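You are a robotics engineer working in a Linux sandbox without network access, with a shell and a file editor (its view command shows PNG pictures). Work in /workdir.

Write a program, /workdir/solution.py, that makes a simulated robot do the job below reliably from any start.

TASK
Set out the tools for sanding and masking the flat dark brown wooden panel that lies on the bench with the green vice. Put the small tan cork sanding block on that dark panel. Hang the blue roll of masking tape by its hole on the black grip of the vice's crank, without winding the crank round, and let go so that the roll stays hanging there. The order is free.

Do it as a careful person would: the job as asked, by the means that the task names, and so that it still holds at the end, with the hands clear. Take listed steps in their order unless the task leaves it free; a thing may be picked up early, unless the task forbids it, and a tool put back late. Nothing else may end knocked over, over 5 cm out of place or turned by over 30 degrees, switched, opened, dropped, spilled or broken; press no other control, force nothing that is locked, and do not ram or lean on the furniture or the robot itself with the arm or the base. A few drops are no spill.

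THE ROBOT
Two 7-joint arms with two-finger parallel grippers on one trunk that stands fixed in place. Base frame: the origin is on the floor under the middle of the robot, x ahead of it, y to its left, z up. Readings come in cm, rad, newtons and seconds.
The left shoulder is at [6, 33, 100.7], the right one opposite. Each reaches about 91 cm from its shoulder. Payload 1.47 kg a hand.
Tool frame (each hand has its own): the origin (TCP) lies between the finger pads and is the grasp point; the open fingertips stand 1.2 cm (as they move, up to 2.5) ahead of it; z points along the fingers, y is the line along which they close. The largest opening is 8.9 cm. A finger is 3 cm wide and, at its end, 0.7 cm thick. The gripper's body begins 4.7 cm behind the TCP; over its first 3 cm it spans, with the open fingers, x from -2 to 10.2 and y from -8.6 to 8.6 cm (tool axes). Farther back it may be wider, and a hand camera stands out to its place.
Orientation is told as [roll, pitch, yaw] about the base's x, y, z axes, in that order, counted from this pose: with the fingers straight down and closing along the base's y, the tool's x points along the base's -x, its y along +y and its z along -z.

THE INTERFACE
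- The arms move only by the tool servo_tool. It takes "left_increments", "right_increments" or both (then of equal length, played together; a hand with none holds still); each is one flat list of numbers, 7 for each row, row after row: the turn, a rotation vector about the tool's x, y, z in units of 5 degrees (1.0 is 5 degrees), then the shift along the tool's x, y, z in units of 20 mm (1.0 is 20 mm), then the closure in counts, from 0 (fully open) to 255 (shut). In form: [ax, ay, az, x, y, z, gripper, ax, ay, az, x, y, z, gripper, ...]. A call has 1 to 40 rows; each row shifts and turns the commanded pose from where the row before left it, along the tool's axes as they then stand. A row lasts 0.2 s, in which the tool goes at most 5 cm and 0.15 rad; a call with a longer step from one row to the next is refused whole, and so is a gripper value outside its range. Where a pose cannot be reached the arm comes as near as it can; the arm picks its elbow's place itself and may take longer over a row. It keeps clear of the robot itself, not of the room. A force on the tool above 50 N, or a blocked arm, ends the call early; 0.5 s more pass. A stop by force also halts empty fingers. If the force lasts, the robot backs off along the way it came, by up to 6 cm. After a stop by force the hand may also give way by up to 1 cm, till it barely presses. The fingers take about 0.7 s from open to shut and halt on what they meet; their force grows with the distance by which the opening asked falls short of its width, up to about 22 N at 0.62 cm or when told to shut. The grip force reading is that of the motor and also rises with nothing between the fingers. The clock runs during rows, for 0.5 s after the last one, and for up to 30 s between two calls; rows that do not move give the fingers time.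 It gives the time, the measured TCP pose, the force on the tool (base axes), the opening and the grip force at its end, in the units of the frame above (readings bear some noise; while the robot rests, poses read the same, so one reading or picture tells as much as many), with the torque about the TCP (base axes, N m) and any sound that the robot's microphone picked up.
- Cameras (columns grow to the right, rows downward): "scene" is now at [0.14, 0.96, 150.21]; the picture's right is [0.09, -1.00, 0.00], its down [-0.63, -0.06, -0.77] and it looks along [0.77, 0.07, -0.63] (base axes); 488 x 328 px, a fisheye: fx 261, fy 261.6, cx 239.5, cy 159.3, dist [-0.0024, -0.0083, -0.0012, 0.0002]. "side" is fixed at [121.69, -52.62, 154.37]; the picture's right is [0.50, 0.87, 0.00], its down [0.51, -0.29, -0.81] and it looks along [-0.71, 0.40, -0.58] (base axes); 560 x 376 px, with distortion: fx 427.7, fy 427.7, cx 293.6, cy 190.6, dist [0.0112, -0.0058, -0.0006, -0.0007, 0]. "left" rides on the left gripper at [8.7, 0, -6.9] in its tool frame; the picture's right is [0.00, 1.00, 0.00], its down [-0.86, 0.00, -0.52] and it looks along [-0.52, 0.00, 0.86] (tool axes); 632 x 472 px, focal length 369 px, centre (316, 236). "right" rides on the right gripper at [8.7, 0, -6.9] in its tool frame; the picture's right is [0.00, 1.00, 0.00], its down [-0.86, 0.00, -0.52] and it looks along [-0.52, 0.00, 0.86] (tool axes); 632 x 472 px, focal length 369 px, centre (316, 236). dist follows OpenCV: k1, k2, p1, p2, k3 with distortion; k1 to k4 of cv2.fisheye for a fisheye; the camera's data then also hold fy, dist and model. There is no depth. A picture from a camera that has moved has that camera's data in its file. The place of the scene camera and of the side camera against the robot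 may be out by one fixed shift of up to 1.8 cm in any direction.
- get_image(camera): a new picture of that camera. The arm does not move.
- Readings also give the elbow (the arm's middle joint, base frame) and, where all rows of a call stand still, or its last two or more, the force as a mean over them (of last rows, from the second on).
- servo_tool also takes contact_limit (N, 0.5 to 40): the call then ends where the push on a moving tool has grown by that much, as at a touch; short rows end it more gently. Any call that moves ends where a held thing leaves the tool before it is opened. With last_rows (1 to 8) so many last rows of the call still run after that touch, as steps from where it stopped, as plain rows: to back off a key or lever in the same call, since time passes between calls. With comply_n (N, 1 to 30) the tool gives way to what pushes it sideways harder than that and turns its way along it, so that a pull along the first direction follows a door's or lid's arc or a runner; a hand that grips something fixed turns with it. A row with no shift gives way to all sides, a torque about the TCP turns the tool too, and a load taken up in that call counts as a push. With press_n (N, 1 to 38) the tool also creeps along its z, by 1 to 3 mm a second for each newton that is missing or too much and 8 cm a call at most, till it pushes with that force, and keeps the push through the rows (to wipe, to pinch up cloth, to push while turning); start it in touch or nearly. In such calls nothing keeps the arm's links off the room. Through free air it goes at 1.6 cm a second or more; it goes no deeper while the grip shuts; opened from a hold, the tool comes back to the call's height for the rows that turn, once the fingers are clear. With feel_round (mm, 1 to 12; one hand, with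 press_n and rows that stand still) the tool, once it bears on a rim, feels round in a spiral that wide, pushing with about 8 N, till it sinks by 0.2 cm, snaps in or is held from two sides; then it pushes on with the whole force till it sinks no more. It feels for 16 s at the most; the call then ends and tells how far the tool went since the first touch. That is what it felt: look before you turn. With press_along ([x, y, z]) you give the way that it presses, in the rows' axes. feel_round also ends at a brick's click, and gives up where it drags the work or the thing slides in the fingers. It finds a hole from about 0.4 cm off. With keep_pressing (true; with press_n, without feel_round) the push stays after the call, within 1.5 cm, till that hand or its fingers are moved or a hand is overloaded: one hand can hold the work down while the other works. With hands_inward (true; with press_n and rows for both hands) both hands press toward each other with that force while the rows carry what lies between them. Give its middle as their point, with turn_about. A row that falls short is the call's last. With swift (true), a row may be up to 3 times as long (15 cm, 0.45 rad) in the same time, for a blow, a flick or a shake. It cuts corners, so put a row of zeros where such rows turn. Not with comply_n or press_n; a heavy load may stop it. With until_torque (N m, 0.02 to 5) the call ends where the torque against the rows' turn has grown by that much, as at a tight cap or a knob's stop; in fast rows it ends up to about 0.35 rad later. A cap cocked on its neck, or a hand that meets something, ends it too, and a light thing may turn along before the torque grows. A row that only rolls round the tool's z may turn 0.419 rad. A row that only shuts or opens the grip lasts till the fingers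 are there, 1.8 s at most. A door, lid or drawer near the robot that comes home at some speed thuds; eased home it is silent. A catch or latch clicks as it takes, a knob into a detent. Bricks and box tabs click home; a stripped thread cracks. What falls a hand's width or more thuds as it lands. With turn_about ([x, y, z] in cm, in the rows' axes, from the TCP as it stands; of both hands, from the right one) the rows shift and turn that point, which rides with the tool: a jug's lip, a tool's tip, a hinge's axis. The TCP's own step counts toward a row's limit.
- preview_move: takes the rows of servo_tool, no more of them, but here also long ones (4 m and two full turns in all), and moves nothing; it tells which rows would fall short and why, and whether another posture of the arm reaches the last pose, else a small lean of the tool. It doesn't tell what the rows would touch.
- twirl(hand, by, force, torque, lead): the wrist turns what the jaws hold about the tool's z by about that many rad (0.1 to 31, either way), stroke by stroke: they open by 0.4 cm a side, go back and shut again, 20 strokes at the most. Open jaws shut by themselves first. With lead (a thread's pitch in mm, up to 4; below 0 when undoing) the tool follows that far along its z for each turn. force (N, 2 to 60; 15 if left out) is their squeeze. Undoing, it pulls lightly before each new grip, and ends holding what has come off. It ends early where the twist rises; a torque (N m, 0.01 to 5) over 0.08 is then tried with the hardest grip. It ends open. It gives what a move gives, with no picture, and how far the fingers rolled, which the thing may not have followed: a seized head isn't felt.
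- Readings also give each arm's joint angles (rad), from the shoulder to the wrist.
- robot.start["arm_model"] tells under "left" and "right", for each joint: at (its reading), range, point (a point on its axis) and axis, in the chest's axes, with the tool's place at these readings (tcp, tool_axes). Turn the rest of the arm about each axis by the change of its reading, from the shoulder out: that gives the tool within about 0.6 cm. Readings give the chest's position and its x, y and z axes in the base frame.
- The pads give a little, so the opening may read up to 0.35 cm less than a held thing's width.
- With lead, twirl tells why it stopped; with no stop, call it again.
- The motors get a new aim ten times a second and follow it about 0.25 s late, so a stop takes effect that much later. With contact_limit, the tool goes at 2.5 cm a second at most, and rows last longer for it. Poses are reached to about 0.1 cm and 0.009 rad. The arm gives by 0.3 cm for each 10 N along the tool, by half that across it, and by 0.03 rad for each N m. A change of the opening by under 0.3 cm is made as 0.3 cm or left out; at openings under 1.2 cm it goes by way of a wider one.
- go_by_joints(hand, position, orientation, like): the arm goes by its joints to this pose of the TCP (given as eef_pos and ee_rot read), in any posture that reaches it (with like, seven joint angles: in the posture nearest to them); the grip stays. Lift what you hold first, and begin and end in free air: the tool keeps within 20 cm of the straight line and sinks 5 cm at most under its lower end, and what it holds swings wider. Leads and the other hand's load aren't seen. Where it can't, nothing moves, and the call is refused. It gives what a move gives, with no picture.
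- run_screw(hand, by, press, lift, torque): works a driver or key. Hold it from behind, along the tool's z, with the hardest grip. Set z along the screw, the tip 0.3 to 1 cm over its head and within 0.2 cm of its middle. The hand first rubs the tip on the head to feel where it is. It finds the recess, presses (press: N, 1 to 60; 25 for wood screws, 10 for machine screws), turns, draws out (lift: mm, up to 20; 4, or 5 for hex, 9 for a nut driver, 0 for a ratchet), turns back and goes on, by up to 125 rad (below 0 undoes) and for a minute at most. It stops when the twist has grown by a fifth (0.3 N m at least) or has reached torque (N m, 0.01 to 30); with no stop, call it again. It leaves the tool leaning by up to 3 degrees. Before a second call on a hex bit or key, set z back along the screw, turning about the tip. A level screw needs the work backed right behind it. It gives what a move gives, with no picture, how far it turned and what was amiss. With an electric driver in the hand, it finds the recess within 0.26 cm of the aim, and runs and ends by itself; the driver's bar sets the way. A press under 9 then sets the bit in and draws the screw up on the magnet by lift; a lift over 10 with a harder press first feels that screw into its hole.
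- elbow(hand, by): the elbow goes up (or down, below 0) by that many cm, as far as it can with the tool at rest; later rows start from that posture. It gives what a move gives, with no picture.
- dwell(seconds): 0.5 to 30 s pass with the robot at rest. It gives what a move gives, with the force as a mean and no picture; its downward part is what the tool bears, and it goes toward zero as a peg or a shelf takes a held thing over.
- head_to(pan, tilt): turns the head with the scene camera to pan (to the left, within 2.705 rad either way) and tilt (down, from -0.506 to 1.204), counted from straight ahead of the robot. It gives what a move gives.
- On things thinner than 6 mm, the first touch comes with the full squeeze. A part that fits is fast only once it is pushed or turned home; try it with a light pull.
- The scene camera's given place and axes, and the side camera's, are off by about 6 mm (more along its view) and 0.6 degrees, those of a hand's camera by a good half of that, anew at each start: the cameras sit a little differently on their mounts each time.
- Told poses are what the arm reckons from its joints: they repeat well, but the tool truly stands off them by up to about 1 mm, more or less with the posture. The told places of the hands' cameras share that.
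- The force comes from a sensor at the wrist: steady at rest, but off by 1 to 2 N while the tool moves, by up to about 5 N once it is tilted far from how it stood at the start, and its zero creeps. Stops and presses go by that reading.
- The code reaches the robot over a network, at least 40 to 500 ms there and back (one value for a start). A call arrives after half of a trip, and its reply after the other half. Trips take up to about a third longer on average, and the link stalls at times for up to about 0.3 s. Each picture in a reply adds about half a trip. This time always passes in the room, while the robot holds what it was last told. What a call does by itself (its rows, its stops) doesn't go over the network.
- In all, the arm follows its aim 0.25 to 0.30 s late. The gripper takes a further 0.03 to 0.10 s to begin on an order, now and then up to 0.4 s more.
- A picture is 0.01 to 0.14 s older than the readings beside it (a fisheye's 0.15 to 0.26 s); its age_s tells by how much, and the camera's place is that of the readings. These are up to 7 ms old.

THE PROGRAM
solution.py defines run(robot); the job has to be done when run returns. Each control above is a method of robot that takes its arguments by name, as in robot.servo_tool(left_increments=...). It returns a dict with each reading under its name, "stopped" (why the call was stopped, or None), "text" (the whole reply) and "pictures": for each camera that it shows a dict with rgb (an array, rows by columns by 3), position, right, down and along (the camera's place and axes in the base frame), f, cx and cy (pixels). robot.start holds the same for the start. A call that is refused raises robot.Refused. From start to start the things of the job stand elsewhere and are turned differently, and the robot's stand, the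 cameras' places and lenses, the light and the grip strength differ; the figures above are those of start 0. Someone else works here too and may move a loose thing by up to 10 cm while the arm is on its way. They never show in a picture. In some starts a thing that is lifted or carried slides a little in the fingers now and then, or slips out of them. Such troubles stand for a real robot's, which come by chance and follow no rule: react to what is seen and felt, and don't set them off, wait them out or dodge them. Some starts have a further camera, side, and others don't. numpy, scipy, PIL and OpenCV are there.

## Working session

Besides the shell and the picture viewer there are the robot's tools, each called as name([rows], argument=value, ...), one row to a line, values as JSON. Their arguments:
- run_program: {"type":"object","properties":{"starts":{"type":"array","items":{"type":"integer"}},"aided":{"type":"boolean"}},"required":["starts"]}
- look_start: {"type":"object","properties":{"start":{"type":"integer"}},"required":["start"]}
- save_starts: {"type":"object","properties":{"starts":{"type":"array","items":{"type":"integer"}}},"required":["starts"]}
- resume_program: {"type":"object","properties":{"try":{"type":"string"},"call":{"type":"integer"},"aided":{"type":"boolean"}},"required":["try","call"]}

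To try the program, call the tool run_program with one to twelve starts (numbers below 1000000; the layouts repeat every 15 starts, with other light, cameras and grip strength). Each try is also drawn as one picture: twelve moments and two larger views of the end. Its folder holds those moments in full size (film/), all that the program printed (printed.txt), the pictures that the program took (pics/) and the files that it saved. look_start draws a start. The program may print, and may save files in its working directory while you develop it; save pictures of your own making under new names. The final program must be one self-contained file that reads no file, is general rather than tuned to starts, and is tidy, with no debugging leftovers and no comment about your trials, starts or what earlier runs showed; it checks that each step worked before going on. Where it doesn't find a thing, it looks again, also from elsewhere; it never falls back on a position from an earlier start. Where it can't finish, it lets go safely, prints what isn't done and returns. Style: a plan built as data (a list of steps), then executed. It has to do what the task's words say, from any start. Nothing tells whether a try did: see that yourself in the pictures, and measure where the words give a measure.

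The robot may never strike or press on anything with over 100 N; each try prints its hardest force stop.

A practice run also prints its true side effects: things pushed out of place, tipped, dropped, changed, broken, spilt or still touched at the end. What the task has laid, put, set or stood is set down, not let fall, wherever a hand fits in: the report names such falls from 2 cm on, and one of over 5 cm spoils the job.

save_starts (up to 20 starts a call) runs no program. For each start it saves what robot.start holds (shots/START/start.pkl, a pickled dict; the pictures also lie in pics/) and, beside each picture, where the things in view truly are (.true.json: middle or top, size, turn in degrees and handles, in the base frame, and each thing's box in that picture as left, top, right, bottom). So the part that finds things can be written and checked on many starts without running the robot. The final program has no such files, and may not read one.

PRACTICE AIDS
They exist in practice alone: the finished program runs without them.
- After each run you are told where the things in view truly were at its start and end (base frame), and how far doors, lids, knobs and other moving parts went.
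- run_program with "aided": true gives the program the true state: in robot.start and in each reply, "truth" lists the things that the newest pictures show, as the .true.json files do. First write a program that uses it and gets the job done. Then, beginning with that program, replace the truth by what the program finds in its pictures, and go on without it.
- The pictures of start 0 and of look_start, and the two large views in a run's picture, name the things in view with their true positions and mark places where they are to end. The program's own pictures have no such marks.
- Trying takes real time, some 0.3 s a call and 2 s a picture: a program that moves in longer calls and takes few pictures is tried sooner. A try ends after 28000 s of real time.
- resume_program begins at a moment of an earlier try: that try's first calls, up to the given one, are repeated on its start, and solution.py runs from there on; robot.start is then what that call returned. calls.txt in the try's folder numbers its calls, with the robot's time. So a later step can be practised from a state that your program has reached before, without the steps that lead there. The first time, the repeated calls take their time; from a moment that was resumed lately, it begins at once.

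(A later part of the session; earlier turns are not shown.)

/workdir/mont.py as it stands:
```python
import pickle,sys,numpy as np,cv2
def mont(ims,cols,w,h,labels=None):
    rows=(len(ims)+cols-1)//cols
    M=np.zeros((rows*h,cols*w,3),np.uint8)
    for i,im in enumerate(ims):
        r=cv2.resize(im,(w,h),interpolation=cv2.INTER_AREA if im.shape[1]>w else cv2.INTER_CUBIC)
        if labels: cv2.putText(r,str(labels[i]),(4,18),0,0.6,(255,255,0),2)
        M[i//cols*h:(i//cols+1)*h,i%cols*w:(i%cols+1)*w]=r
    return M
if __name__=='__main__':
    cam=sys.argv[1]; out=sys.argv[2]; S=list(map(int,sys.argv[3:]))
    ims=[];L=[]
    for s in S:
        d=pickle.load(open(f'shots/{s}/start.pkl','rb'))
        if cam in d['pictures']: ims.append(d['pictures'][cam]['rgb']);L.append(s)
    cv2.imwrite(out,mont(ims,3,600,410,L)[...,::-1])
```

```bash
cd /workdir && cat p3_job.py
```

```text
# ---------------------------------------------------------------- choosing grasps and places

Grasp = namedtuple("Grasp", "cost hand opening hold")
Handling = namedtuple("Handling", "grasps width release")


def hand_at(pinch, yaw, lean, lowest, width):
    """The hand whose pads, shut to this width, hold the point pinch and reach down to the height lowest."""
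    axes = leaning(yaw, lean)
    height = lowest + fingertip(width) * np.cos(lean) + 1.5 * abs(np.sin(lean))
    return Pose(at_height(pinch - 0.8 * axes[:, 2], height), axes)


def block_grasps(block):
    """Across the block's width: from either end, off its middle, slanted to it, leaning, or by its upper part."""
    foot, width = block.p[2] - BLOCK_SIZE[2] / 2, BLOCK_SIZE[1]
    fits = [(OPEN, 0), (OPEN, -0.14), (OPEN, 0.14), (OPEN, -0.28), (OPEN, 0.28), (7.4, 0)]
    for end, (opening, slant), offset, lean, high in product(
            (block.yaw, block.yaw + np.pi), fits, (0, -1.5, 1.5, -3, 3, 4), np.arange(8) * 0.135, (0, 1.3)):
        pinch = block.p - offset * heading(end)
        hand = hand_at(pinch, end + slant, lean, foot + 0.5 + high, width)
        held = level(pinch + offset * heading(end + slant), end + slant)
        cost = 2 * lean + 0.15 * offset ** 2 + 8 * abs(slant) + 0.8 * (OPEN - opening) + 2.5 * high
        yield Grasp(cost, hand, opening, hand.inverse().times(held))


def roll_grasps(roll):
    """By the roll's wall, with the hole to the left of the fingers."""
    foot, wall = roll.p[2] - ROLL_WIDTH / 2, (ROLL_RADIUS + ROLL_HOLE) / 2
    for yaw, opening, lean in product(np.arange(36) * np.pi / 18, (4.6, 3.4), np.arange(8) * 0.13):
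        hand = hand_at(roll.p - wall * heading(yaw + np.pi / 2), yaw, lean, foot + 0.3, 2.0)
        yield Grasp(6 * lean + (4.6 - opening), hand, opening, hand.inverse().times(level(roll.p, yaw)))


HANDLING = {"block": Handling(block_grasps, BLOCK_SIZE[1], OPEN), "roll": Handling(roll_grasps, 1.95, 4.0)}


def strain(arm, hands, body, obstacles, blocked):
    """What speaks against each of these poses of the hand: little room, a long reach, a twisted wrist, a past block."""
    hands = stacked(hands)
    stretch = arm.stretch(hands)
    twist = np.abs(wrap(yaw_of(hands.R[:, :, 1].T) + np.pi / 2 - yaw_of((hands.p - arm.shoulder).T)))
    cost = np.where((stretch <= REACH) & (twist < 2.5), 0.6 * twist + 0.5 * np.maximum(stretch - REACH + 2, 0), np.inf)
    usable = np.isfinite(cost)
    room = obstacles.room(arm, Pose(hands.p[usable], hands.R[usable]), body)
    cost[usable] += 2 * np.maximum(1.8 - room, 0) + 8 * np.maximum(0.3 - room, 0)
    for hand in blocked:
        apart = np.linalg.norm(hands.p - hand.p, axis=1) + 5 * np.linalg.norm(hands.R - hand.R, axis=(1, 2))
        cost += 10 * ramp(apart, 5.0, 0.0)
    return cost


def panel_margin(panel, block):
    """How far the block's outline stays inside the panel's."""
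    return np.min(PANEL_SIZE[:2] / 2 - np.abs(panel.local(block.points(corners(BLOCK_SIZE)))[:, :2]))


def panel_spots(panel):
    """Poses of the block on the panel, each with a cost."""
    height = (PANEL_SIZE[2] + BLOCK_SIZE[2]) / 2
    for x, y, yaw in product((0, -2.5, 2.5, -5, 5), (0, -1.5, 1.5, -3, 3), np.arange(24) * np.pi / 12):
        spot = panel.times(level([x, y, height], yaw))
        margin = panel_margin(panel, spot)
        if margin > 0.9:
            yield 0.3 * np.hypot(x, y) + 1.5 * max(2.0 - margin, 0), spot


# Where the roll's middle goes: how far along the grip from its middle, and how far below it.
BEFORE_GRIP, ROUND_GRIP, ON_GRIP = (-GRIP_LENGTH / 2 - 4.0, 0.6), (0.5, 0.6), (0.5, ROLL_HOLE - GRIP_RADIUS)


def roll_tilt(hold):
    """The turn about the closing line between the held roll's axis and the fingers."""
    return np.arctan2(hold.R[0, 2], -hold.R[2, 2])


# ---------------------------------------------------------------- the job

class Job:
    """What the robot knows of the bench, and what it holds."""

    FREE_AIR = BENCH_Z + 26
    DETOUR = 14.0
    SWEEP = [(0.15, 70), (-0.4, 70), (-0.95, 70), (0.6, 70), (0.2, 50), (-0.5, 50), (0.0, 90), (-0.5, 90)]

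    def __init__(self, robot):
        self.robot = robot
        self.right, self.left = Arm(robot, "right"), Arm(robot, "left")
        self.arm = self.left
        self.map = BenchMap()
        self.things = {}
        self.rough_grip = None
        self.held, self.hold = None, None
        self.hanging = False
        self.blocked = []
        eye = robot.start["pictures"]["scene"]
        gaze = np.array(eye["position"]) + 100 * np.array(eye["along"])
        self.ahead = self.right.bearing(gaze)

    # Getting about.

    def obstacles(self, floor, without=None):
        return self.map.obstacles({name: pose for name, pose in self.things.items() if name != without}, floor)

    def travel(self, goal, speed=1.0):
        body = hand_balls(self.arm.opening)
        if self.held:
            body = np.vstack([body, balls(self.hold.points(SHAPES[self.held].hulls[0]))])
        self.arm.move(*route(self.arm, goal, body, self.obstacles(-np.inf)), speed=speed)

    def fly(self, goal):
        """Takes the empty hand to a pose above the bench; in free air the arm also regains its easy posture."""
        high = goal.p[2] > self.FREE_AIR
        if not (high and self.arm.pose.p[2] > self.FREE_AIR and self.arm.swing(goal)):
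            self.travel(goal)
            if high:
                self.arm.swing(goal)

    def rise(self):
        hand = self.arm.pose
        if hand.p[2] < self.FREE_AIR + 6:
            self.travel(self.arm.within_reach(Pose(at_height(hand.p, self.FREE_AIR + 8), hand.R)))

    def park(self):
        self.rise()
        self.fly(self.arm.rest)

    def use(self, arm):
        if arm is not self.arm:
            self.park()
            self.arm = arm

    # Looking.

    def floor_under(self, thing):
        """The height on which a thing at this place lies: the bench, the panel, or its edge."""
        if "panel" not in self.things:
            return BENCH_Z
        outside = np.max(np.abs(self.things["panel"].local(thing.p)[:2]) - PANEL_SIZE[:2] / 2)
        return BENCH_Z + PANEL_SIZE[2] * (1.0 if outside < 0 else 0.5 if outside < 2.5 else 0.0)

    def find(self, view, name, near, within):
        pose = find_lying(view, name, near, within)
        if pose is not None and name != "panel" and self.floor_under(pose) > BENCH_Z:
            pose = find_lying(view, name, pose.p, 4, self.floor_under(pose))
        return pose

    def survey(self, target, distance, lean=0.65):
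        """Looks at a place from above, brings the map up to date and returns the names of the things seen."""
        self.fly(self.arm.viewpoint(at_height(target, BENCH_Z), distance, lean=lean))
        if self.arm.opening < OPEN - 0.1:
            self.arm.grip(OPEN)
        view, seen = self.arm.look(), []
        for name in LYING:
            pose = None if name == "roll" and self.hanging else self.find(view, name, target, 45)
            if pose is not None:
                self.things[name] = pose
                seen.append(name)
        if self.rough_grip is None:
            self.rough_grip = find_vice(view)
        self.map.add(view, self.things)
        return seen

    def search(self, words, found):
        """Sweeps the right hand's camera over all that the arm can reach until found() holds."""
        for swing, radius in self.SWEEP:
            if found():
                return
            self.use(self.right)
            self.survey(self.right.shoulder + radius * heading(self.ahead + swing), 54, 0.8)
        if not found():
            raise Missing(f"the {words} is nowhere to be seen")

    def measure_hold(self):
        """Finds how the held thing now lies in the fingers."""
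        if abs(self.arm.opening - HANDLING[self.held].width) > 0.6:
            raise Trouble(f"the {self.held} does not lie square in the fingers")
        hand = self.arm.pose
        fit = fit_outline(self.arm.look(), SHAPES[self.held], hand.times(self.hold), [1.5, 0.2, 0.8, 0, 0.15, 0],
                          (2.5, 1.5, 1.0, 0.6, 0.4, 0.3))
        if fit.support < 0.5:
            raise Trouble(f"the {self.held} does not show where the fingers should have it")
        self.hold = hand.inverse().times(fit.pose)

    # Choosing.

    def best_place(self, arm, name, hold, spots, obstacles):
        """The cost and the hand's pose for the best of these spots."""
        hands = [spot.times(hold.inverse()) for _, spot in spots]
        body = np.vstack([hand_balls(HANDLING[name].width, HANDLING[name].release),
                          balls(hold.points(SHAPES[name].hulls[0]))])
        costs = np.array([cost for cost, _ in spots]) + strain(arm, hands, body, obstacles, self.blocked)
        return costs.min(), hands[costs.argmin()]

    def best_grasp(self, name, arms):
        """The arm and the grasp that serve best for taking the thing and for what is to be done with it."""
        thing, handling = self.things[name], HANDLING[name]
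        grasps = list(handling.grasps(thing))
        obstacles = self.obstacles(self.floor_under(thing), without=name)
        options = []
        for arm, opening in product(arms, {grasp.opening for grasp in grasps}):
            some = [grasp for grasp in grasps if grasp.opening == opening]
            costs = strain(arm, [g.hand for g in some], hand_balls(opening, handling.width), obstacles, self.blocked)
            options += [(cost + grasp.cost + 3 * (arm is self.left), arm, grasp) for cost, grasp in zip(costs, some)]
        spots = list(panel_spots(self.things["panel"])) if name == "block" else None
        above_panel = self.obstacles(BENCH_Z + PANEL_SIZE[2], without=name)
        best, least, later = None, np.inf, {}
        for cost, arm, grasp in sorted(options, key=lambda option: option[0]):
            if cost >= least:
                break
            key = (arm.side, *grasp.hold.p.round(1))
            if key not in later and name == "block":
                later[key] = min(self.best_place(arm, name, grasp.hold, spots, above_panel)[0], self.DETOUR)
            elif key not in later:
                later[key] = 0 if self.can_hang(arm, grasp.hold) else self.DETOUR
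            if cost + later[key] < least:
                best, least = (arm, grasp), cost + later[key]
        if best is None:
            raise Trouble(f"the {name} lies out of reach")
        return best

    def can_hang(self, arm, hold):
        return arm is self.right and abs(roll_tilt(hold)) < 0.33

    def hand_at_grip(self, along, below):
        """The hand that holds the roll upright, its middle so far along and below the middle of the grip."""
        grip = self.things["grip"]
        axes = leaning(grip.yaw, np.pi / 2 + np.clip(roll_tilt(self.hold), -0.3, 0.15))
        return Pose(grip.points([along, 0, -below]) - axes @ self.hold.p, axes)

    # Putting down.

    def set_down(self, spots, floor):
        """Carries the held thing to the best of these spots, lowers it till it touches, and lets go."""
        arm, name = self.arm, self.held
        obstacles = self.obstacles(floor)
        cost, hand = self.best_place(arm, name, self.hold, spots, obstacles)
        if cost > self.DETOUR + 4:
            raise Trouble(f"this hold leaves no way to put the {name} there")
        spot = hand.times(self.hold)
        self.travel(arm.within_reach(hand.raised(2.5)))
        self.measure_hold()
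        hand = arm.within_reach(spot.times(self.hold.inverse()))
        arm.move(arm.within_reach(hand.raised(2.0)))
        beyond = floor - BENCH_Z + 1.0
        if (arm.feel(hand.raised(-beyond), 4.0, beyond + 0.6, 0.3) or 0) > beyond + 1.0:
            self.blocked.append(hand)
            raise Trouble(f"something is in the way under the {name}")
        self.let_go()

    def still_holds(self):
        if self.held and self.arm.grip(0) < 0.8:
            self.things[self.held], self.held = level(self.arm.pose.times(self.hold).p, 0), None
        return self.held is not None

    def let_go(self):
        name = self.held
        self.things[name] = self.arm.pose.times(self.hold)
        self.held = None
        if self.arm.grip(HANDLING[name].release) < HANDLING[name].width + 0.8:
            raise Trouble("the fingers do not open")

    def bench_spots(self):
        """Free poses of the held thing on the bench; they cost least close by and where the right arm works well."""
        here, obstacles = self.arm.pose.p, self.obstacles(BENCH_Z)
        places = Grid(here, 45, 3.0).points(BENCH_Z + LYING[self.held].height / 2).reshape(-1, 3)
        room = obstacles.distance(places)
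        if "grip" in self.things:
            room = np.minimum(room, self.things["grip"].local(places)[:, 0] - BENCH_EDGE - 1)
        return [(0.04 * np.linalg.norm(place - here) + 0.3 * max(np.linalg.norm(place - self.right.shoulder) - 66, 0)
                 + 0.3 * max(9 - gap, 0) + abs(np.sin(twist)), level(place, self.right.bearing(place) + twist))
                for place, gap in zip(places, room) if gap > 5.5 for twist in np.arange(12) * np.pi / 6]

    def recover(self):
        """Leaves the hand empty and above the things; what it still holds is set down on the bench."""
        arm = self.arm
        for _ in range(3):
            try:
                if self.still_holds():
                    self.set_down(self.bench_spots(), BENCH_Z)
                if arm.pose.p[2] < BENCH_Z + 15:
                    arm.move(arm.within_reach(arm.pose.raised(8)))
                return
            except (Trouble, self.robot.Refused) as trouble:
                print(f"While making safe: {trouble}")


# ---------------------------------------------------------------- the steps

def make_room(job):
    """Takes the left arm out of the way and the right one up."""
    job.use(job.right)
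    job.rise()


def measure_grip(job):
    """Finds the vice, and then its crank's grip from close by."""
    if "grip" in job.things:
        return
    job.search("vice", lambda: job.rough_grip is not None)
    job.use(job.right)
    guess = job.rough_grip
    for distance, aside, lean in [(34, 0, 0.85), (27, 0, 0.9), (30, 0.4, 0.7), (27, 0, 0.9), (30, -0.3, 0.95)]:
        job.fly(job.arm.viewpoint(guess.points([4, 0, 0]), distance, guess.yaw + aside, lean))
        grip = find_grip(job.arm.look(), guess)
        if grip is not None:
            distance, angle = grip.gap(guess)
            if guess is not job.rough_grip and distance < 1.2 and angle < 0.1:
                job.things["grip"] = grip
                return
            guess = grip
    job.rough_grip = None
    raise Trouble("the crank's grip is not to be made out")


def locate(job, name, arm=None):
    """Looks at a thing from above, where it was last seen or else wherever it shows."""
    for _ in range(3):
        job.search(name, lambda: name in job.things)
        job.use(arm or job.right)
        last = job.things.pop(name)
        if name in job.survey(last.p, 42) and np.linalg.norm(job.things[name].p - last.p) < 12:
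            return
    raise Trouble(f"the {name} does not show from close by")


def choose_arm(job, name):
    arm, _ = job.best_grasp(name, [job.right, job.left])
    if arm is not job.arm:
        locate(job, name, arm)


def pick_up(job, name):
    """Comes down on the thing, checking on the way that it still lies there, grips it and lifts it a little."""
    arm, grasp = job.best_grasp(name, [job.arm])
    thing, hand = job.things[name], grasp.hand
    arm.grip(grasp.opening)
    for go, height in ((job.travel, 10.0), (arm.move, 3.8)):
        go(arm.within_reach(hand.raised(height)))
        seen = job.find(arm.look(), name, thing.p, 12)
        if seen is None:
            raise Trouble(f"the {name} is no longer there")
        seen = job.things[name] = level(seen.p, thing.yaw + wrap(seen.yaw - thing.yaw, np.pi))
        distance, angle = seen.gap(thing)
        if distance > 1.2 or angle > 0.1:
            raise Trouble(f"the {name} has moved")
        thing, hand = seen, seen.times(thing.inverse()).times(hand)
    arm.move(arm.within_reach(hand.raised(3.5)))
    short = arm.feel(hand, 4.0, 0.5)
    if short is not None:
        if short > 0.8:
            job.blocked.append(hand)
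            raise Trouble(f"the hand met something on its way down to the {name}")
        arm.move(arm.pose.raised(0.3))
    if abs(arm.grip(0) - HANDLING[name].width) > 0.6:
        arm.grip(grasp.opening)
        raise Trouble(f"the fingers missed the {name}")
    job.held, job.hold = name, arm.pose.inverse().times(hand).times(grasp.hold)
    del job.things[name]
    arm.move(arm.within_reach(arm.pose.raised(2.5)), speed=0.5)
    job.measure_hold()


def lay_on_panel(job):
    job.set_down(list(panel_spots(job.things["panel"])), BENCH_Z + PANEL_SIZE[2])


def check_on_panel(job):
    locate(job, "block")
    if panel_margin(job.things["panel"], job.things["block"]) < 0.3:
        raise Trouble("the block does not lie wholly on the panel")


def carry_to_grip(job):
    """Brings the roll upright before the grip, and lines its hole up with it."""
    if not job.can_hang(job.arm, job.hold):
        raise Trouble("this hold does not serve for hanging the roll")
    job.travel(job.hand_at_grip(*BEFORE_GRIP), speed=0.8)
    job.measure_hold()
    job.arm.move(job.hand_at_grip(*BEFORE_GRIP))


def hang_on_grip(job):
    """Passes the roll's hole over the grip, lowers the roll till the grip bears it, lets go and draws back."""
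    arm = job.arm
    try:
        if (arm.feel(job.hand_at_grip(*ROUND_GRIP), 4.0) or 0) > 0.5:
            raise Trouble("the roll met something before it was on the grip")
        job.measure_hold()
        short = arm.feel(job.hand_at_grip(*ON_GRIP).raised(-1.0), 3.0, 1.4, 0.1)
        if short is None or short > 2.0:
            raise Trouble("the grip does not bear the roll where it should")
        job.let_go()
    except Trouble:
        if job.still_holds():
            arm.move(job.hand_at_grip(*ROUND_GRIP))
            arm.feel(job.hand_at_grip(*BEFORE_GRIP), 6.0)
            raise
        arm.grip(HANDLING["roll"].release)
    arm.feel(Pose(arm.pose.p - 9.0 * job.things["grip"].R[:, 0], arm.pose.R), 4.0)


def check_hanging(job):
    """Looks for the roll round the grip, from where the hand is and then from above."""
    grip = job.things["grip"]
    expected = Pose(grip.points([0, 0, GRIP_RADIUS - ROLL_HOLE]), leaning(grip.yaw, np.pi / 2))
    job.robot.dwell(seconds=1.5)
    for viewpoint in (None, job.arm.viewpoint(grip.p, 26, grip.yaw, 1.1)):
        if viewpoint is not None:
            job.travel(viewpoint)
        fit = fit_outline(job.arm.look(), SHAPES["roll"], expected, [0.5, 0.5, 2, 0.15, 0.15, 0], (2.5, 1.5, 0.8, 0.4))
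        off = np.abs(expected.local(fit.pose.p))
        if fit.seen > 0.4 and fit.support > 0.55 and max(off[:2]) < 1.2 and off[2] < GRIP_LENGTH / 2 - 0.5:
            job.things["roll"], job.hanging = fit.pose, True
            return
    raise Trouble("the roll does not hang on the grip")


def clear_hands(job):
    job.park()


# ---------------------------------------------------------------- the plan

Goal = namedtuple("Goal", "words tries")
Step = namedtuple("Step", "goal action arguments", defaults=[()])

READY = Goal("get ready and find the vice", 2)
BLOCK_ON_PANEL = Goal("put the cork block on the dark panel", 9)
ROLL_ON_GRIP = Goal("hang the roll of tape on the crank's grip", 9)
HANDS_CLEAR = Goal("take the hands clear", 2)

PLAN = [
    Step(READY, make_room),
    Step(READY, measure_grip),
    Step(BLOCK_ON_PANEL, locate, ["panel"]),
    Step(BLOCK_ON_PANEL, locate, ["block"]),
    Step(BLOCK_ON_PANEL, choose_arm, ["block"]),
    Step(BLOCK_ON_PANEL, pick_up, ["block"]),
    Step(BLOCK_ON_PANEL, lay_on_panel),
    Step(BLOCK_ON_PANEL, check_on_panel),
    Step(ROLL_ON_GRIP, measure_grip),
    Step(ROLL_ON_GRIP, locate, ["roll"]),
    Step(ROLL_ON_GRIP, choose_arm, ["roll"]),
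    Step(ROLL_ON_GRIP, pick_up, ["roll"]),
    Step(ROLL_ON_GRIP, carry_to_grip),
    Step(ROLL_ON_GRIP, hang_on_grip),
    Step(ROLL_ON_GRIP, check_hanging),
    Step(HANDS_CLEAR, clear_hands),
]


def pursue(job, goal, steps):
    """Takes a goal's steps in turn; where one fails, makes safe and begins them again.  Tells whether all worked."""
    for _ in range(goal.tries):
        try:
            for step in steps:
                step.action(job, *step.arguments)
            return True
        except (Trouble, job.robot.Refused) as trouble:
            print(f"While trying to {goal.words}: {trouble}")
            job.recover()
            if isinstance(trouble, Missing):
                break
    return False


def run(robot):
    job = Job(robot)
    for goal, steps in groupby(PLAN, key=lambda step: step.goal):
        print(("Done: " if pursue(job, goal, list(steps)) else "NOT DONE: ") + goal.words)
```

```bash
cd /workdir && cat p9_debug.py mk.sh o.sh showlog.py; ls; ls runs
```

```text
# ======== development harness
import pickle as _pk, builtins as _b, io as _io, time as _time, traceback as _tb
np.set_printoptions(precision=2, suppress=True, linewidth=200)
_LOG, _OUT, _TAG = [], _io.StringIO(), ['']
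def _say(*a): _b.print(*a, file=_OUT)
def print(*a): _b.print(*a); _say('>>>', *a)
def _state(s):
    r, h = s.reading, s.side
    return f"t={r['clock']} {h[0]} p={s.pose.p} yl={np.array(yaw_and_lean(s.pose.R))} q={np.array(r[h+'_joint angles'])} F={r[h+'_ft_force']} w={s.opening} {(r['stopped'] or '')[:90]} {r.get('sound','') or ''}"
def _wrap(cls, name, show):
    f = getattr(cls, name)
    def g(s, *a, **k):
        out = None
        try:
            out = f(s, *a, **k); return out
        finally:
            try: show(s, out, *a, **k)
            except Exception as e: _say('dbg', repr(e))
    setattr(cls, name, g)
_wrap(Arm, 'move', lambda s, o, *p, **k: _say('  move', _state(s), 'err', s.pose.p - p[-1].p, 'top', round(max(q.p[2] for q in p), 1)))
_wrap(Arm, 'swing', lambda s, o, p: _say('  swing', o, _state(s)))
_wrap(Arm, 'grip', lambda s, o, w: _say('  grip', w, o))
_wrap(Job, 'measure_hold', lambda s, o: _say('  hold', s.hold.p, 'tilt', round(roll_tilt(s.hold), 2)))
_wrap(Job, 'survey', lambda s, o, *a, **k: _say('  survey', o, {n: (p.p, round(np.degrees(p.yaw))) for n, p in s.things.items()}))
_wrap(Job, 'best_grasp', lambda s, o, n, a: len(a) == 1 and (_say('  grasp', o[0].side, round(o[1].cost, 1), o[1].hand.p, np.array(yaw_and_lean(o[1].hand.R)), o[1].opening, o[1].hold.p),
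      _LOG.append(dict(tag='map', heights=np.float16(s.map.heights), things={k: tuple(v) for k, v in s.things.items()}, hand=tuple(o[1].hand), opening=o[1].opening))))
_fit = fit_outline
def fit_outline(view, shape, guess, slack, *a):
    f = _fit(view, shape, guess, slack, *a)
    if shape is not OPEN_FINGERS: _say('      fit', shape.colour, f.pose.p, round(np.degrees(f.pose.yaw)), 'sup %.2f seen %.2f' % f[1:])
    return f
class _Robot:
    def __init__(s, robot): s._r = robot
    def __getattr__(s, n): return getattr(s._r, n)
    def get_image(s, camera):
        r = s._r.get_image(camera=camera); pic = dict(r['pictures'][camera]); pic['rgb'] = cv2.imencode('.png', pic['rgb'])[1]
        T = r.get('truth') or []; T = T['things'] if isinstance(T, dict) else T
        _say('    look', len(_LOG), [(t['name'][:4], t['centre'], t['yaw'], t['tilt']) for t in T if t['name'] in ('cork sanding block', 'masking tape', 'walnut top panel')])
        _LOG.append(dict(tag=f'{len(_LOG)} {_TAG[0]}', pic=pic, side=camera, truth={t['name']: t for t in T}, reading={k: v for k, v in r.items() if k.startswith(camera + '_')}))
        return r
def _traced(action):
    def g(job, *a):
        _TAG[0] = action.__name__ + ' ' + ' '.join(a); _say('==', _TAG[0], round(_time.process_time(), 1)); return action(job, *a)
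    return g
PLAN = [s._replace(action=_traced(s.action)) for s in PLAN]
_run = run
def run(robot):
    try: _run(_Robot(robot))
    except BaseException: _say(_tb.format_exc()); raise
    finally: _pk.dump(_LOG, open('log.pkl', 'wb')); open('out.txt', 'w').write(_OUT.getvalue().replace('array', '').replace('np.float64', ''))
cd /workdir; cat p0_head.py p1_vision.py p2_arm.py p3_job.py > core.py
if [ "$1" = final ]; then cp core.py solution.py; else cat core.py p9_debug.py > solution.py; fi
python -c "import solution" && wc -l core.py
grep -v '      fit' $1/out.txt | sed 's/stopped in //; s/  */ /g; s/(right hand): the force on the tool//' | cut -c1-${2:-210}
import pickle,sys,cv2
from mont import mont
def load(run):
    L=pickle.load(open(run+'/log.pkl','rb'))
    for l in L:
        if 'pic' in l: l['pic']['rgb']=cv2.imdecode(l['pic']['rgb'],1)
    return L
def map_image(l):
    import core, numpy as np
    m=core.BenchMap(); m.heights=np.float64(l['heights']); T={k:core.Pose(*v) for k,v in l['things'].items()}
    im=np.zeros(m.grid.size+(3,),np.uint8)
    for h,c in((4.5,(0,160,0)),(7.5,(220,200,0)),(7.6,(70,70,70)),(18,(200,0,0))): im[np.abs(m.heights-h)<0.03]=c
    im=cv2.resize(im,None,fx=3,fy=3,interpolation=0)
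    def px(P): return ((m.grid.index(P)[:,::-1]+.5)*3).astype(np.int32)
    for n,p in T.items():
        for h in (core.VICE if n=='grip' else core.SHAPES[n]).hulls: cv2.polylines(im,[cv2.convexHull(px(p.points(h)))],True,(255,255,255))
    for u in px(core.Pose(*l['hand']).points(core.hand_balls(l['opening'])[:,:3])): cv2.circle(im,tuple(map(int,u)),1,(255,0,255),-1)
    c=px(np.mean([p.p for p in T.values()],0)[None])[0]
    return np.ascontiguousarray(im[max(c[1]-240,0):c[1]+240,max(c[0]-320,0):c[0]+320][::-1,::-1])
if __name__=='__main__':
    ims,tags=[],[]
    for a in sys.argv[1:]:
        run,_,idx=a.partition(':'); L=load('runs/'+run)
        for i,l in enumerate(L):
            if (not idx) or str(i) in idx.split(',') or any(w.isalpha() and w in l['tag'] for w in idx.split(',')):
                ims.append(l['pic']['rgb'] if 'pic' in l else map_image(l)); tags.append(run[9:]+' '+l['tag'])
    n=len(ims); c=3 if n<=6 else 4 if n<=12 else 6; w=1900//c
    cv2.imwrite('v/a.png',mont(ims,c,w,int(w*.747),tags)[...,::-1])
aided.py
cal.py
col.py
core.py
dbg.py
ev.py
ev2.py
g.py
kin.py
mk.sh
mont.py
o.sh
p0_head.py
p1_vision.py
p2_arm.py
p3_job.py
p9_debug.py
pics
reach.py
runs
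shots
showlog.py
solution.py
start0
summ.py
v
002_start0
003_start0
004_start1
005_start1
006_start0
006_start10
006_start12
006_start2
006_start4
006_start5
007_start4
007_start5
007_start8
008_start2
009_start0
009_start1
009_start10
009_start3
009_start4
009_start5
```

```bash
cd /workdir && cat runs/009_start4/out.txt | cut -c1-230 | head -120
```

```text
== make_room  0.3
  move t=2.5 l p=[ 38.94  -4.02 121.97] yl=[3.14 0.  ] q=[ 0.73  0.25  0.16  0.98 -0.04  1.91 -2.27] F=[0.0, 0.0, -0.4] w=8.88   err [-0.05  0.   -0.03] top 122.0
  swing True t=5.9 l p=[ 36.64  51.8  127.99] yl=[0.55 0.3 ] q=[-0.55 -0.43  0.    1.62  0.    1.65  0.  ] F=[-0.5, 0.0, -0.1] w=8.88  
  move t=7.6 r p=[ 33.67 -45.88 121.98] yl=[3.14 0.  ] q=[-1.09 -0.5   0.4   1.71  0.2   1.89  2.46] F=[-0.1, 0.0, -0.4] w=8.88   err [ 0.01  0.   -0.02] top 122.0
== measure_grip  0.5
  swing True t=11.2 r p=[ 53.59 -60.75 129.1 ] yl=[-0.53  0.8 ] q=[-0.55 -0.23  0.02  1.72  0.    0.85  0.  ] F=[-0.3, 0.1, 0.2] w=8.88  
    look 0 [('cork', [65.8, -61.2, 89.7], 4.0, 0), ('waln', [32.5, -84.7, 88.9], -124.0, 0), ('mask', [52.2, -44.3, 89.2], -55.0, 0)]
      fit block [ 65.99 -61.23  89.7 ] -266 sup 0.97 seen 1.00
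      fit block [ 66.14 -63.77  89.7 ] -266 sup 0.43 seen 1.00
      fit block [ 65.64 -56.46  89.7 ] -267 sup 0.32 seen 1.00
      fit blue [ 52.29 -44.43  89.25] 0 sup 0.84 seen 0.88
  survey ['block', 'roll'] {'block': (([ 65.99, -61.23,  89.7 ]), -266), 'roll': (([ 52.29, -44.43,  89.25]), 0)}
  swing True t=13.2 r p=[ 31.92 -81.54 129.12] yl=[-1.08  0.8 ] q=[-1.05 -0.23 -0.03  1.72 -0.    0.85 -0.  ] F=[-0.2, -0.2, 0.0] w=8.88  
    look 1 [('cork', [65.8, -61.2, 89.7], 4.0, 0), ('waln', [32.5, -84.7, 88.9], -124.0, 0), ('mask', [52.2, -44.3, 89.2], -55.0, 0)]
      fit walnut [ 32.78 -84.84  88.9 ] 56 sup 0.97 seen 1.00
      fit walnut [   9.88 -125.32   88.9 ] 45 sup 0.67 seen 0.71
      fit walnut [ 35.   -81.49  88.9 ] 56 sup 0.51 seen 1.00
      fit block [  12.08 -138.24   89.7 ] 47 sup 0.23 seen 0.89
      fit block [ 65.68 -61.45  89.7 ] -267 sup 0.63 seen 0.53
      fit block [ 65.97 -66.14  89.7 ] -266 sup 0.30 seen 0.75
  survey ['panel', 'block'] {'block': (([ 65.68, -61.45,  89.7 ]), -267), 'roll': (([ 52.29, -44.43,  89.25]), 0), 'panel': (([ 32.78, -84.84,  88.9 ]), 56)}
  swing True t=16.0 r p=[  3.   -87.96 129.14] yl=[4.66 0.8 ] q=[-1.57 -0.23 -0.05  1.72 -0.02  0.85  0.01] F=[0.0, 0.0, 0.0] w=8.88  
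    look 2 [('cork', [65.8, -61.2, 89.7], 4.0, 0), ('waln', [32.5, -84.7, 88.9], -124.0, 0), ('mask', [52.2, -44.3, 89.2], -55.0, 0)]
      fit walnut [  19.88 -122.79   88.9 ] 45 sup 0.69 seen 1.00
      fit walnut [  23.72 -118.92   88.9 ] 45 sup 0.25 seen 1.00
      fit walnut [  16.69 -125.95   88.9 ] 45 sup 0.25 seen 1.00
      fit block [   2.16 -135.36   89.7 ] 44 sup 0.43 seen 1.00
      fit block [   8.66 -141.66   89.7 ] 51 sup 0.50 seen 0.64
      fit block [  -1.93 -137.52   89.7 ] 29 sup 0.15 seen 0.92
  survey ['panel'] {'block': (([ 65.68, -61.45,  89.7 ]), -267), 'roll': (([ 52.29, -44.43,  89.25]), 0), 'panel': (([  19.88, -122.79,   88.9 ]), 45)}
  swing True t=19.9 r p=[ 60.89 -37.39 129.15] yl=[-0.08  0.8 ] q=[-0.09 -0.22  0.01  1.71  0.    0.86 -0.  ] F=[-0.2, 0.1, 0.1] w=8.88  
    look 3 [('cork', [65.8, -61.2, 89.7], 4.0, 0), ('waln', [32.5, -84.7, 88.9], -124.0, 0), ('mask', [52.2, -44.3, 89.2], -55.0, 0)]
      fit block [ 66.04 -61.02  89.7 ] -265 sup 1.00 seen 0.71
      fit block [ 66.27 -64.1   89.7 ] -267 sup 0.49 seen 0.79
      fit blue [ 52.41 -44.14  89.25] 0 sup 0.84 seen 1.00
  survey ['block', 'roll'] {'block': (([ 66.04, -61.02,  89.7 ]), -265), 'roll': (([ 52.41, -44.14,  89.25]), 0), 'panel': (([  19.88, -122.79,   88.9 ]), 45)}
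  swing True t=22.9 r p=[ 45.02 -25.61 121.31] yl=[-0.52  0.85] q=[-0.35 -0.82  0.54  2.24 -0.14  0.95  0.73] F=[-0.1, 0.3, 0.0] w=8.88  
    look 4 [('cork', [65.8, -61.2, 89.7], 4.0, 0), ('waln', [32.5, -84.7, 88.9], -124.0, 0), ('mask', [52.2, -44.3, 89.2], -55.0, 0)]
      fit black [ 48.26 -19.97 100.  ] -45 sup 0.89 seen 1.00
      fit black [ 65.74 -13.53 100.  ] 30 sup 0.47 seen 1.00
      fit black [ 72.23  -9.89 100.  ] 29 sup 0.47 seen 0.86
  swing True t=25.0 r p=[ 44.4  -16.1  114.18] yl=[-0.78  0.9 ] q=[-0.69 -0.97  1.03  2.15  0.03  1.09  1.07] F=[-0.3, 0.2, 0.2] w=8.88  
    look 5 [('cork', [65.8, -61.2, 89.7], 4.0, 0), ('waln', [32.5, -84.7, 88.9], -124.0, 0), ('mask', [52.2, -44.3, 89.2], -55.0, 0)]
      fit black [ 48.11 -19.86 100.  ] -46 sup 0.88 seen 1.00
>>> Done: get ready and find the vice
== locate panel 2.8
  swing True t=28.8 r p=[  17.81 -109.63  116.93] yl=[-1.42  0.85] q=[-1.41  0.52 -0.02  1.16  0.02  0.61 -0.01] F=[-0.3, -0.1, 0.1] w=8.88  
    look 6 [('cork', [65.8, -61.2, 89.7], 4.0, 0), ('waln', [32.5, -84.7, 88.9], -124.0, 0), ('mask', [52.2, -44.3, 89.2], -55.0, 0)]
      fit walnut [  16.45 -116.12   88.9 ] 45 sup 0.56 seen 0.94
      fit walnut [  20.51 -112.02   88.9 ] 45 sup 0.34 seen 0.82
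      fit walnut [  14.21 -118.37   88.9 ] 45 sup 0.47 seen 0.94
      fit block [   2.24 -135.33   89.7 ] 44 sup 0.51 seen 1.00
      fit block [   8.73 -141.68   89.7 ] 45 sup 0.51 seen 1.00
      fit block [  -7.14 -144.69   89.7 ] 45 sup 0.58 seen 1.00
  survey ['panel', 'block'] {'block': (([  -7.14, -144.69,   89.7 ]), 45), 'roll': (([ 52.41, -44.14,  89.25]), 0), 'grip': (([ 48.11, -19.86, 100.  ]), -46), 'panel': (([  16.45, -116.12,   88.9 ]), 45)}
== locate block 3.2
  move t=32.9 r p=[  -4.36 -121.28  109.51] yl=[4.59 1.25] q=[-1.66  1.05 -0.06  0.77  0.12  0.07 -0.07] F=[-0.3, 0.2, -0.2] w=8.88   err [0.03 0.04 0.07] top 116.9
    look 7 [('cork', [65.8, -61.2, 89.7], 4.0, 0), ('waln', [32.5, -84.7, 88.9], -124.0, 0), ('mask', [52.2, -44.3, 89.2], -55.0, 0)]
      fit block [   1.84 -135.44   89.7 ] 45 sup 0.47 seen 0.82
      fit block [  -1.88 -151.06   89.7 ] 45 sup 0.47 seen 1.00
      fit block [  -7.86 -145.17   89.7 ] 45 sup 0.53 seen 1.00
  survey [] {'roll': (([ 52.41, -44.14,  89.25]), 0), 'grip': (([ 48.11, -19.86, 100.  ]), -46), 'panel': (([  16.45, -116.12,   88.9 ]), 45)}
  move t=42.2 r p=[ 53.39 -60.49 129.  ] yl=[-0.52  0.8 ] q=[-2.   -0.62  0.95  1.68  0.9   1.11 -0.53] F=[-0.6, 0.1, 0.1] w=8.88   err [-0.18  0.23 -0.14] top 129.1
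  swing True t=44.9 r p=[ 53.68 -60.71 129.16] yl=[-0.53  0.8 ] q=[-0.52 -0.22 -0.    1.71 -0.    0.85  0.01] F=[-0.5, 0.2, 0.1] w=8.88  
    look 8 [('cork', [65.8, -61.2, 89.7], 4.0, 0), ('waln', [32.5, -84.7, 88.9], -124.0, 0), ('mask', [52.2, -44.3, 89.2], -55.0, 0)]
      fit block [ 65.95 -61.22  89.7 ] -266 sup 0.97 seen 1.00
      fit block [ 66.09 -63.52  89.7 ] -265 sup 0.46 seen 1.00
      fit block [ 65.64 -56.36  89.7 ] -267 sup 0.32 seen 1.00
      fit blue [ 52.25 -44.46  89.25] 0 sup 0.72 seen 0.92
  survey ['block', 'roll'] {'roll': (([ 52.25, -44.46,  89.25]), 0), 'grip': (([ 48.11, -19.86, 100.  ]), -46), 'panel': (([  16.45, -116.12,   88.9 ]), 45), 'block': (([ 65.95, -61.22,  89.7 ]), -266)}
  swing True t=46.6 r p=[ 59.37 -58.08 118.93] yl=[-0.44  0.65] q=[-0.47 -0.07  0.03  1.76  0.    0.81 -0.  ] F=[-0.1, 0.1, -0.1] w=8.88  
    look 9 [('cork', [65.8, -61.2, 89.7], 4.0, 0), ('waln', [32.5, -84.7, 88.9], -124.0, 0), ('mask', [52.2, -44.3, 89.2], -55.0, 0)]
      fit block [ 66.   -61.17  89.7 ] -265 sup 0.93 seen 1.00
      fit block [ 65.7  -57.26  89.7 ] -266 sup 0.42 seen 1.00
      fit block [ 66.32 -65.39  89.7 ] -265 sup 0.35 seen 1.00
      fit blue [ 52.38 -44.46  89.25] 0 sup 0.98 seen 0.85
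  survey ['block', 'roll'] {'roll': (([ 52.38, -44.46,  89.25]), 0), 'grip': (([ 48.11, -19.86, 100.  ]), -46), 'panel': (([  16.45, -116.12,   88.9 ]), 45), 'block': (([ 66.  , -61.17,  89.7 ]), -265)}
== choose_arm block 4.5
== pick_up block 4.8
  grasp right 1.7 [ 65.84 -59.18  91.02] [-1.49  0.68] 8.88 [0.74 0.   2.28]
  grip 8.88 8.88
  move t=52.5 r p=[ 65.92 -59.15 101.05] yl=[-1.49  0.67] q=[-0.25  0.45  0.04  1.47 -0.74  1.12  1.58] F=[-0.4, 0.1, -0.1] w=8.88   err [0.08 0.03 0.03] top 119.0
    look 11 [('cork', [65.8, -61.2, 89.7], 4.0, 0), ('waln', [32.5, -84.7, 88.9], -124.0, 0), ('mask', [52.2, -44.3, 89.2], -55.0, 0)]
      fit block [ 65.93 -61.23  89.7 ] -265 sup 0.99 seen 1.00
      fit block [ 66.29 -65.4   89.7 ] -265 sup 0.39 seen 1.00
      fit block [ 65.59 -57.35  89.7 ] -265 sup 0.46 seen 0.79
  move t=54.4 r p=[ 65.72 -59.24  94.84] yl=[-1.48  0.68] q=[-0.24  0.5   0.01  1.57 -0.79  1.    1.67] F=[-0.3, 0.1, 0.2] w=8.88   err [-0.04 -0.    0.02] top 94.8
    look 12 [('cork', [60.0, -54.0, 89.7], 2.0, 0), ('waln', [32.5, -84.7, 88.9], -124.0, 0), ('mask', [52.2, -44.3, 89.2], -55.0, 0)]
>>> While trying to put the cork block on the dark panel: the block is no longer there
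  move t=56.4 r p=[ 65.71 -59.22 102.84] yl=[-1.48  0.68] q=[-0.23  0.44  0.02  1.45 -0.72  1.15  1.54] F=[-0.5, 0.1, 0.0] w=8.88   err [-0.01  0.02  0.  ] top 102.8
== locate panel 5.3
  move t=64.0 r p=[  15.11 -105.88  118.03] yl=[-1.44  0.75] q=[-1.17  0.43 -0.38  1.22  0.24  0.78 -0.13] F=[-0.5, 0.0, 0.1] w=8.88   err [-0.04 -0.05 -0.07] top 118.1
  swing True t=65.2 r p=[  15.18 -105.86  118.11] yl=[-1.45  0.75] q=[-1.42  0.41 -0.04  1.23  0.02  0.76 -0.01] F=[-0.5, 0.0, 0.5] w=8.88  
    look 13 [('cork', [60.0, -54.0, 89.7], 2.0, 0), ('waln', [32.5, -84.7, 88.9], -124.0, 0), ('mask', [52.2, -44.3, 89.2], -55.0, 0)]
      fit walnut [  17.46 -117.31   88.9 ] 45 sup 0.51 seen 1.00
      fit walnut [  15.39 -119.39   88.9 ] 45 sup 0.51 seen 1.00
      fit walnut [  20.55 -114.22   88.9 ] 45 sup 0.29 seen 0.96
      fit block [   2.21 -135.45   89.7 ] 44 sup 0.47 seen 1.00
      fit block [   8.64 -141.82   89.7 ] 45 sup 0.49 seen 0.85
      fit block [  -7.34 -144.98   89.7 ] 45 sup 0.53 seen 0.76
  survey [] {'roll': (([ 52.38, -44.46,  89.25]), 0), 'grip': (([ 48.11, -19.86, 100.  ]), -46), 'block': (([ 65.93, -61.23,  89.7 ]), -265)}
  swing True t=67.6 r p=[ 53.62 -60.59 129.18] yl=[-0.53  0.8 ] q=[-0.52 -0.23 -0.01  1.72 -0.01  0.85  0.01] F=[-0.3, 0.1, 0.4] w=8.88  
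    look 14 [('cork', [60.0, -54.0, 89.7], 2.0, 0), ('waln', [32.5, -84.7, 88.9], -124.0, 0), ('mask', [52.2, -44.3, 89.2], -55.0, 0)]
      fit block [ 60.12 -54.12  89.7 ] -268 sup 0.97 seen 1.00
      fit block [ 60.23 -57.72  89.7 ] -268 sup 0.43 seen 1.00
      fit block [ 60.05 -52.29  89.7 ] -268 sup 0.50 seen 1.00
      fit blue [ 52.28 -44.41  89.25] 0 sup 0.99 seen 0.92
  survey ['block', 'roll'] {'roll': (([ 52.28, -44.41,  89.25]), 0), 'grip': (([ 48.11, -19.86, 100.  ]), -46), 'block': (([ 60.12, -54.12,  89.7 ]), -268)}
  swing True t=69.5 r p=[ 31.95 -81.59 129.2 ] yl=[-1.08  0.8 ] q=[-1.03 -0.22 -0.04  1.71 -0.01  0.85  0.01] F=[-0.9, -0.1, 0.4] w=8.88  
    look 15 [('cork', [60.0, -54.0, 89.7], 2.0, 0), ('waln', [32.5, -84.7, 88.9], -124.0, 0), ('mask', [52.2, -44.3, 89.2], -55.0, 0)]
      fit walnut [ 32.87 -84.88  88.9 ] 56 sup 0.81 seen 1.00
      fit walnut [   9.87 -125.29   88.9 ] 45 sup 0.63 seen 0.72
      fit walnut [ 35.11 -81.56  88.9 ] 56 sup 0.26 seen 1.00
      fit block [  11.18 -139.2    89.7 ] 46 sup 0.29 seen 0.81
  survey ['panel'] {'roll': (([ 52.28, -44.41,  89.25]), 0), 'grip': (([ 48.11, -19.86, 100.  ]), -46), 'block': (([ 60.12, -54.12,  89.7 ]), -268), 'panel': (([ 32.87, -84.88,  88.9 ]), 56)}
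  swing True t=71.3 r p=[ 29.45 -78.42 119.  ] yl=[-1.09  0.65] q=[-0.68 -0.36 -0.34  2.02 -0.21  0.82  0.14] F=[-0.4, 0.0, 0.1] w=8.88  
    look 16 [('cork', [60.0, -54.0, 89.7], 2.0, 0), ('waln', [32.5, -84.7, 88.9], -124.0, 0), ('mask', [52.2, -44.3, 89.2], -55.0, 0)]
      fit walnut [ 32.74 -84.65  88.9 ] 56 sup 1.00 seen 1.00
      fit walnut [ 30.27 -88.34  88.9 ] 56 sup 0.50 seen 1.00
      fit walnut [ 34.88 -81.42  88.9 ] 56 sup 0.51 seen 1.00
```

```bash
cd /workdir && sh o.sh runs/009_start1 230 | tail -50; cat summ.py; ls shots/0; cat mont.py
```

```text
== check_on_panel 3.8
 move t=58.5 r p=[ 69.95 -30.64 119.04] yl=[0.03 0.65] q=[-0.37 0.11 0.44 1.55 -0.08 0.84 0.05] F=[0.0, -0.6, -0.6] w=8.87 err [0.01 0.04 0.05] top 119.0
 swing True t=60.0 r p=[ 69.96 -30.67 119. ] yl=[0.03 0.65] q=[-0.03 0.1 0.07 1.55 -0.02 0.83 0.01] F=[0.0, -0.7, -0.7] w=8.87 
 look 11 [('cork', [77.1, -30.5, 91.5], -60.0, 0), ('waln', [77.4, -30.4, 88.9], 76.0, 0), ('mask', [59.7, -7.9, 89.2], 103.0, 0)]
 survey ['panel', 'block'] {'roll': (([59.93, -7.86, 89.25]), 0), 'grip': (([ 43.04, 19.96, 100. ]), 0), 'panel': (([ 77.35, -30.45, 88.9 ]), 76), 'block': (([ 76.92, -30.34, 91.5 ]), 29)}
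>>> Done: put the cork block on the dark panel
== measure_grip 4.3
== locate roll 4.3
 swing True t=62.4 r p=[ 53.22 -10.97 119.03] yl=[0.43 0.66] q=[ 0.43 -0.31 0.01 1.99 0. 0.8 0. ] F=[-0.9, -0.3, -0.6] w=8.87 
 look 12 [('cork', [77.1, -30.5, 91.5], -60.0, 0), ('waln', [77.4, -30.4, 88.9], 76.0, 0), ('mask', [59.7, -7.9, 89.2], 103.0, 0)]
 survey ['panel', 'block', 'roll'] {'grip': (([ 43.04, 19.96, 100. ]), 0), 'panel': (([ 77.2 , -30.38, 88.9 ]), 76), 'block': (([ 76.85, -30.34, 91.5 ]), 30), 'roll': (([59.68, -7.97, 89.25]), 0)}
== choose_arm roll 4.7
== pick_up roll 4.8
 grasp right 0.0 [ 61.25 -12.27 90.8 ] [0.35 0. ] 4.6 [ 0. -4.57 1.55]
 grip 4.6 4.56
 move t=67.8 r p=[ 61.16 -12.31 100.7 ] yl=[ 0.35 -0. ] q=[ 0.37 0.4 -0.02 1.4 0.01 1.34 0. ] F=[0.3, 0.1, -0.4] w=4.56 err [-0.09 -0.04 -0.1 ] top 119.0
 look 14 [('cork', [77.1, -30.5, 91.5], -60.0, 0), ('waln', [77.4, -30.4, 88.9], 76.0, 0), ('mask', [59.7, -7.9, 89.2], 103.0, 0)]
 move t=69.8 r p=[ 61.35 -12.23 94.64] yl=[ 0.34 -0. ] q=[ 0.37 0.43 -0.01 1.53 0.01 1.19 0.01] F=[0.5, 0.2, -0.2] w=4.56 err [-0.02 0. 0.04] top 94.6
 look 15 [('cork', [77.1, -30.5, 91.5], -60.0, 0), ('waln', [77.4, -30.4, 88.9], 76.0, 0), ('mask', [59.7, -7.9, 89.2], 103.0, 0)]
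 move t=71.4 r p=[ 61.35 -12.22 94.34] yl=[ 0.35 -0. ] q=[ 0.37 0.43 -0.01 1.53 0. 1.18 0. ] F=[0.3, 0.2, -0.3] w=4.56 err [-0.05 0.02 0.04] top 94.3
 move t=73.7 r p=[ 61.48 -12.22 90.77] yl=[0.35 0. ] q=[ 0.36 0.46 -0.01 1.6 0.01 1.08 -0. ] F=[0.1, 0.2, -0.2] w=4.56 err [ 0.08 0.02 -0.03] top 90.8
 grip 0 2.01
 move t=77.1 r p=[ 61.47 -12.24 93.26] yl=[0.35 0. ] q=[ 0.36 0.44 -0.01 1.56 0.01 1.14 0. ] F=[0.2, 0.0, -1.4] w=2.01 err [ 0.01 -0.02 0.01] top 93.2
 look 16 [('cork', [77.1, -30.5, 91.5], -60.0, 0), ('waln', [77.4, -30.4, 88.9], 76.0, 0), ('mask', [59.8, -8.0, 91.8], 103.0, 0)]
 hold [ 0.09 -4.39 1.46] tilt 0.01
== carry_to_grip 5.1
 move t=85.7 r p=[34.18 15.57 99.38] yl=[0. 1.58] q=[ 0.88 0.47 0.69 2.07 -1.81 1.76 2.41] F=[1.1, -1.5, -1.8] w=1.95 err [0.09 0.02 0.08] top 99.3
 look 17 [('cork', [77.1, -30.5, 91.5], -60.0, 0), ('waln', [77.4, -30.4, 88.9], 76.0, 0), ('mask', [35.9, 20.1, 99.3], 90.0, 90)]
 hold [ 0.13 -4.34 1.57] tilt -0.0
 move t=87.4 r p=[33.94 15.63 99.32] yl=[0. 1.57] q=[ 0.88 0.47 0.7 2.07 -1.8 1.76 2.41] F=[0.9, -1.5, -1.7] w=1.95 err [-0.03 0.03 0.05] top 99.3
== hang_on_grip 5.3
 move t=91.5 r p=[42.03 15.49 99.26] yl=[0. 1.56] q=[ 0.78 0.48 0.62 2.02 -1.92 1.61 2.38] F=[0.8, -1.3, -1.4] w=1.95 err [ 0.06 -0.13 -0.01] top 99.3
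 look 18 [('cork', [77.1, -30.5, 91.5], -60.0, 0), ('waln', [77.4, -30.4, 88.9], 76.0, 0), ('mask', [43.7, 20.0, 99.2], 90.0, 89)]
 hold [ 0.11 -4.34 1.58] tilt -0.01
 move t=93.1 r p=[41.99 15.56 99.21] yl=[0. 1.56] q=[ 0.78 0.48 0.62 2.02 -1.92 1.61 2.38] F=[0.3, -1.9, -1.7] w=1.95 row 3  changed by as much as was asked; the err [ 0.02 -0.05 2.95] top 96.3
 move t=95.7 r p=[42.07 15.62 97.34] yl=[0. 1.56] q=[ 0.79 0.52 0.6 2.01 -1.94 1.63 2.42] F=[1.0, -1.2, 0.3] w=1.95 row 9  changed by as much as was asked; the err [0.1 0.01 1.08] top 96.3
 grip 4.0 4.0
 move t=101.4 r p=[32.98 15.67 97.32] yl=[0. 1.56] q=[ 0.92 0.51 0.68 2.06 -1.79 1.78 2.45] F=[1.0, -1.3, -0.5] w=4.0 err [-0.09 0.07 0. ] top 97.3
== check_hanging 5.4
 look 19 [('cork', [77.1, -30.5, 91.5], -60.0, 0), ('waln', [77.4, -30.4, 88.9], 76.0, 0), ('mask', [43.8, 20.0, 97.3], 90.0, 90)]
>>> Done: hang the roll of tape on the crank's grip
== clear_hands 5.4
 move t=105.7 r p=[ 33.03 15.62 102.98] yl=[0. 1.57] q=[ 0.89 0.38 0.71 2.06 -1.75 1.73 2.33] F=[1.2, -1.9, -0.4] w=4.0 err [ 0.05 -0.05 -19.02] top 122.0
>>> While trying to take the hands clear: the right arm fell short of its aim
 move t=106.7 r p=[ 33.02 15.63 103.01] yl=[0. 1.57] q=[ 0.89 0.38 0.71 2.06 -1.75 1.73 2.33] F=[1.5, -1.5, -0.8] w=4.0 err [-0.01 0.01 -7.97] top 111.0
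>>> While making safe: the right arm fell short of its aim
== clear_hands 5.5
 move t=107.8 r p=[ 33.02 15.63 103.01] yl=[0. 1.57] q=[ 0.89 0.38 0.71 2.06 -1.75 1.73 2.33] F=[1.4, -1.6, -0.7] w=4.0 err [ 0. 0. -18.99] top 122.0
>>> While trying to take the hands clear: the right arm fell short of its aim
>>> NOT DONE: take the hands clear
import pickle,json,glob,sys,os
def truth(s):
    T={}
    for f in glob.glob(f'shots/{s}/pics/*.true.json'):
        for t in json.load(open(f))['things']:
            T[(t['name'],tuple(t['centre']))]=t
    return list(T.values())
if __name__=='__main__':
  for s in map(int,sys.argv[1:]):
    d=pickle.load(open(f'shots/{s}/start.pkl','rb'))
    print('==',s,list(d['pictures']),d['left_eef_pos'],d['right_eef_pos'],d['chest position'],d['head pan, tilt'], d['pictures']['scene']['position'],[p['rgb'].shape[:2] for p in d['pictures'].values()])
    for t in sorted(truth(s),key=lambda t:t['name']):
        if t['name'] in('wooden dowel','brass spike'): continue
        print('   ',{k:v for k,v in t.items() if k not in('box','moves','tilt','shut_open')})
pics
start.pkl
import pickle,sys,numpy as np,cv2
def mont(ims,cols,w,h,labels=None):
    rows=(len(ims)+cols-1)//cols
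    M=np.zeros((rows*h,cols*w,3),np.uint8)
    for i,im in enumerate(ims):
        r=cv2.resize(im,(w,h),interpolation=cv2.INTER_AREA if im.shape[1]>w else cv2.INTER_CUBIC)
        if labels: cv2.putText(r,str(labels[i]),(4,18),0,0.6,(255,255,0),2)
        M[i//cols*h:(i//cols+1)*h,i%cols*w:(i%cols+1)*w]=r
    return M
if __name__=='__main__':
    cam=sys.argv[1]; out=sys.argv[2]; S=list(map(int,sys.argv[3:]))
    ims=[];L=[]
    for s in S:
        d=pickle.load(open(f'shots/{s}/start.pkl','rb'))
        if cam in d['pictures']: ims.append(d['pictures'][cam]['rgb']);L.append(s)
    cv2.imwrite(out,mont(ims,3,600,410,L)[...,::-1])
```

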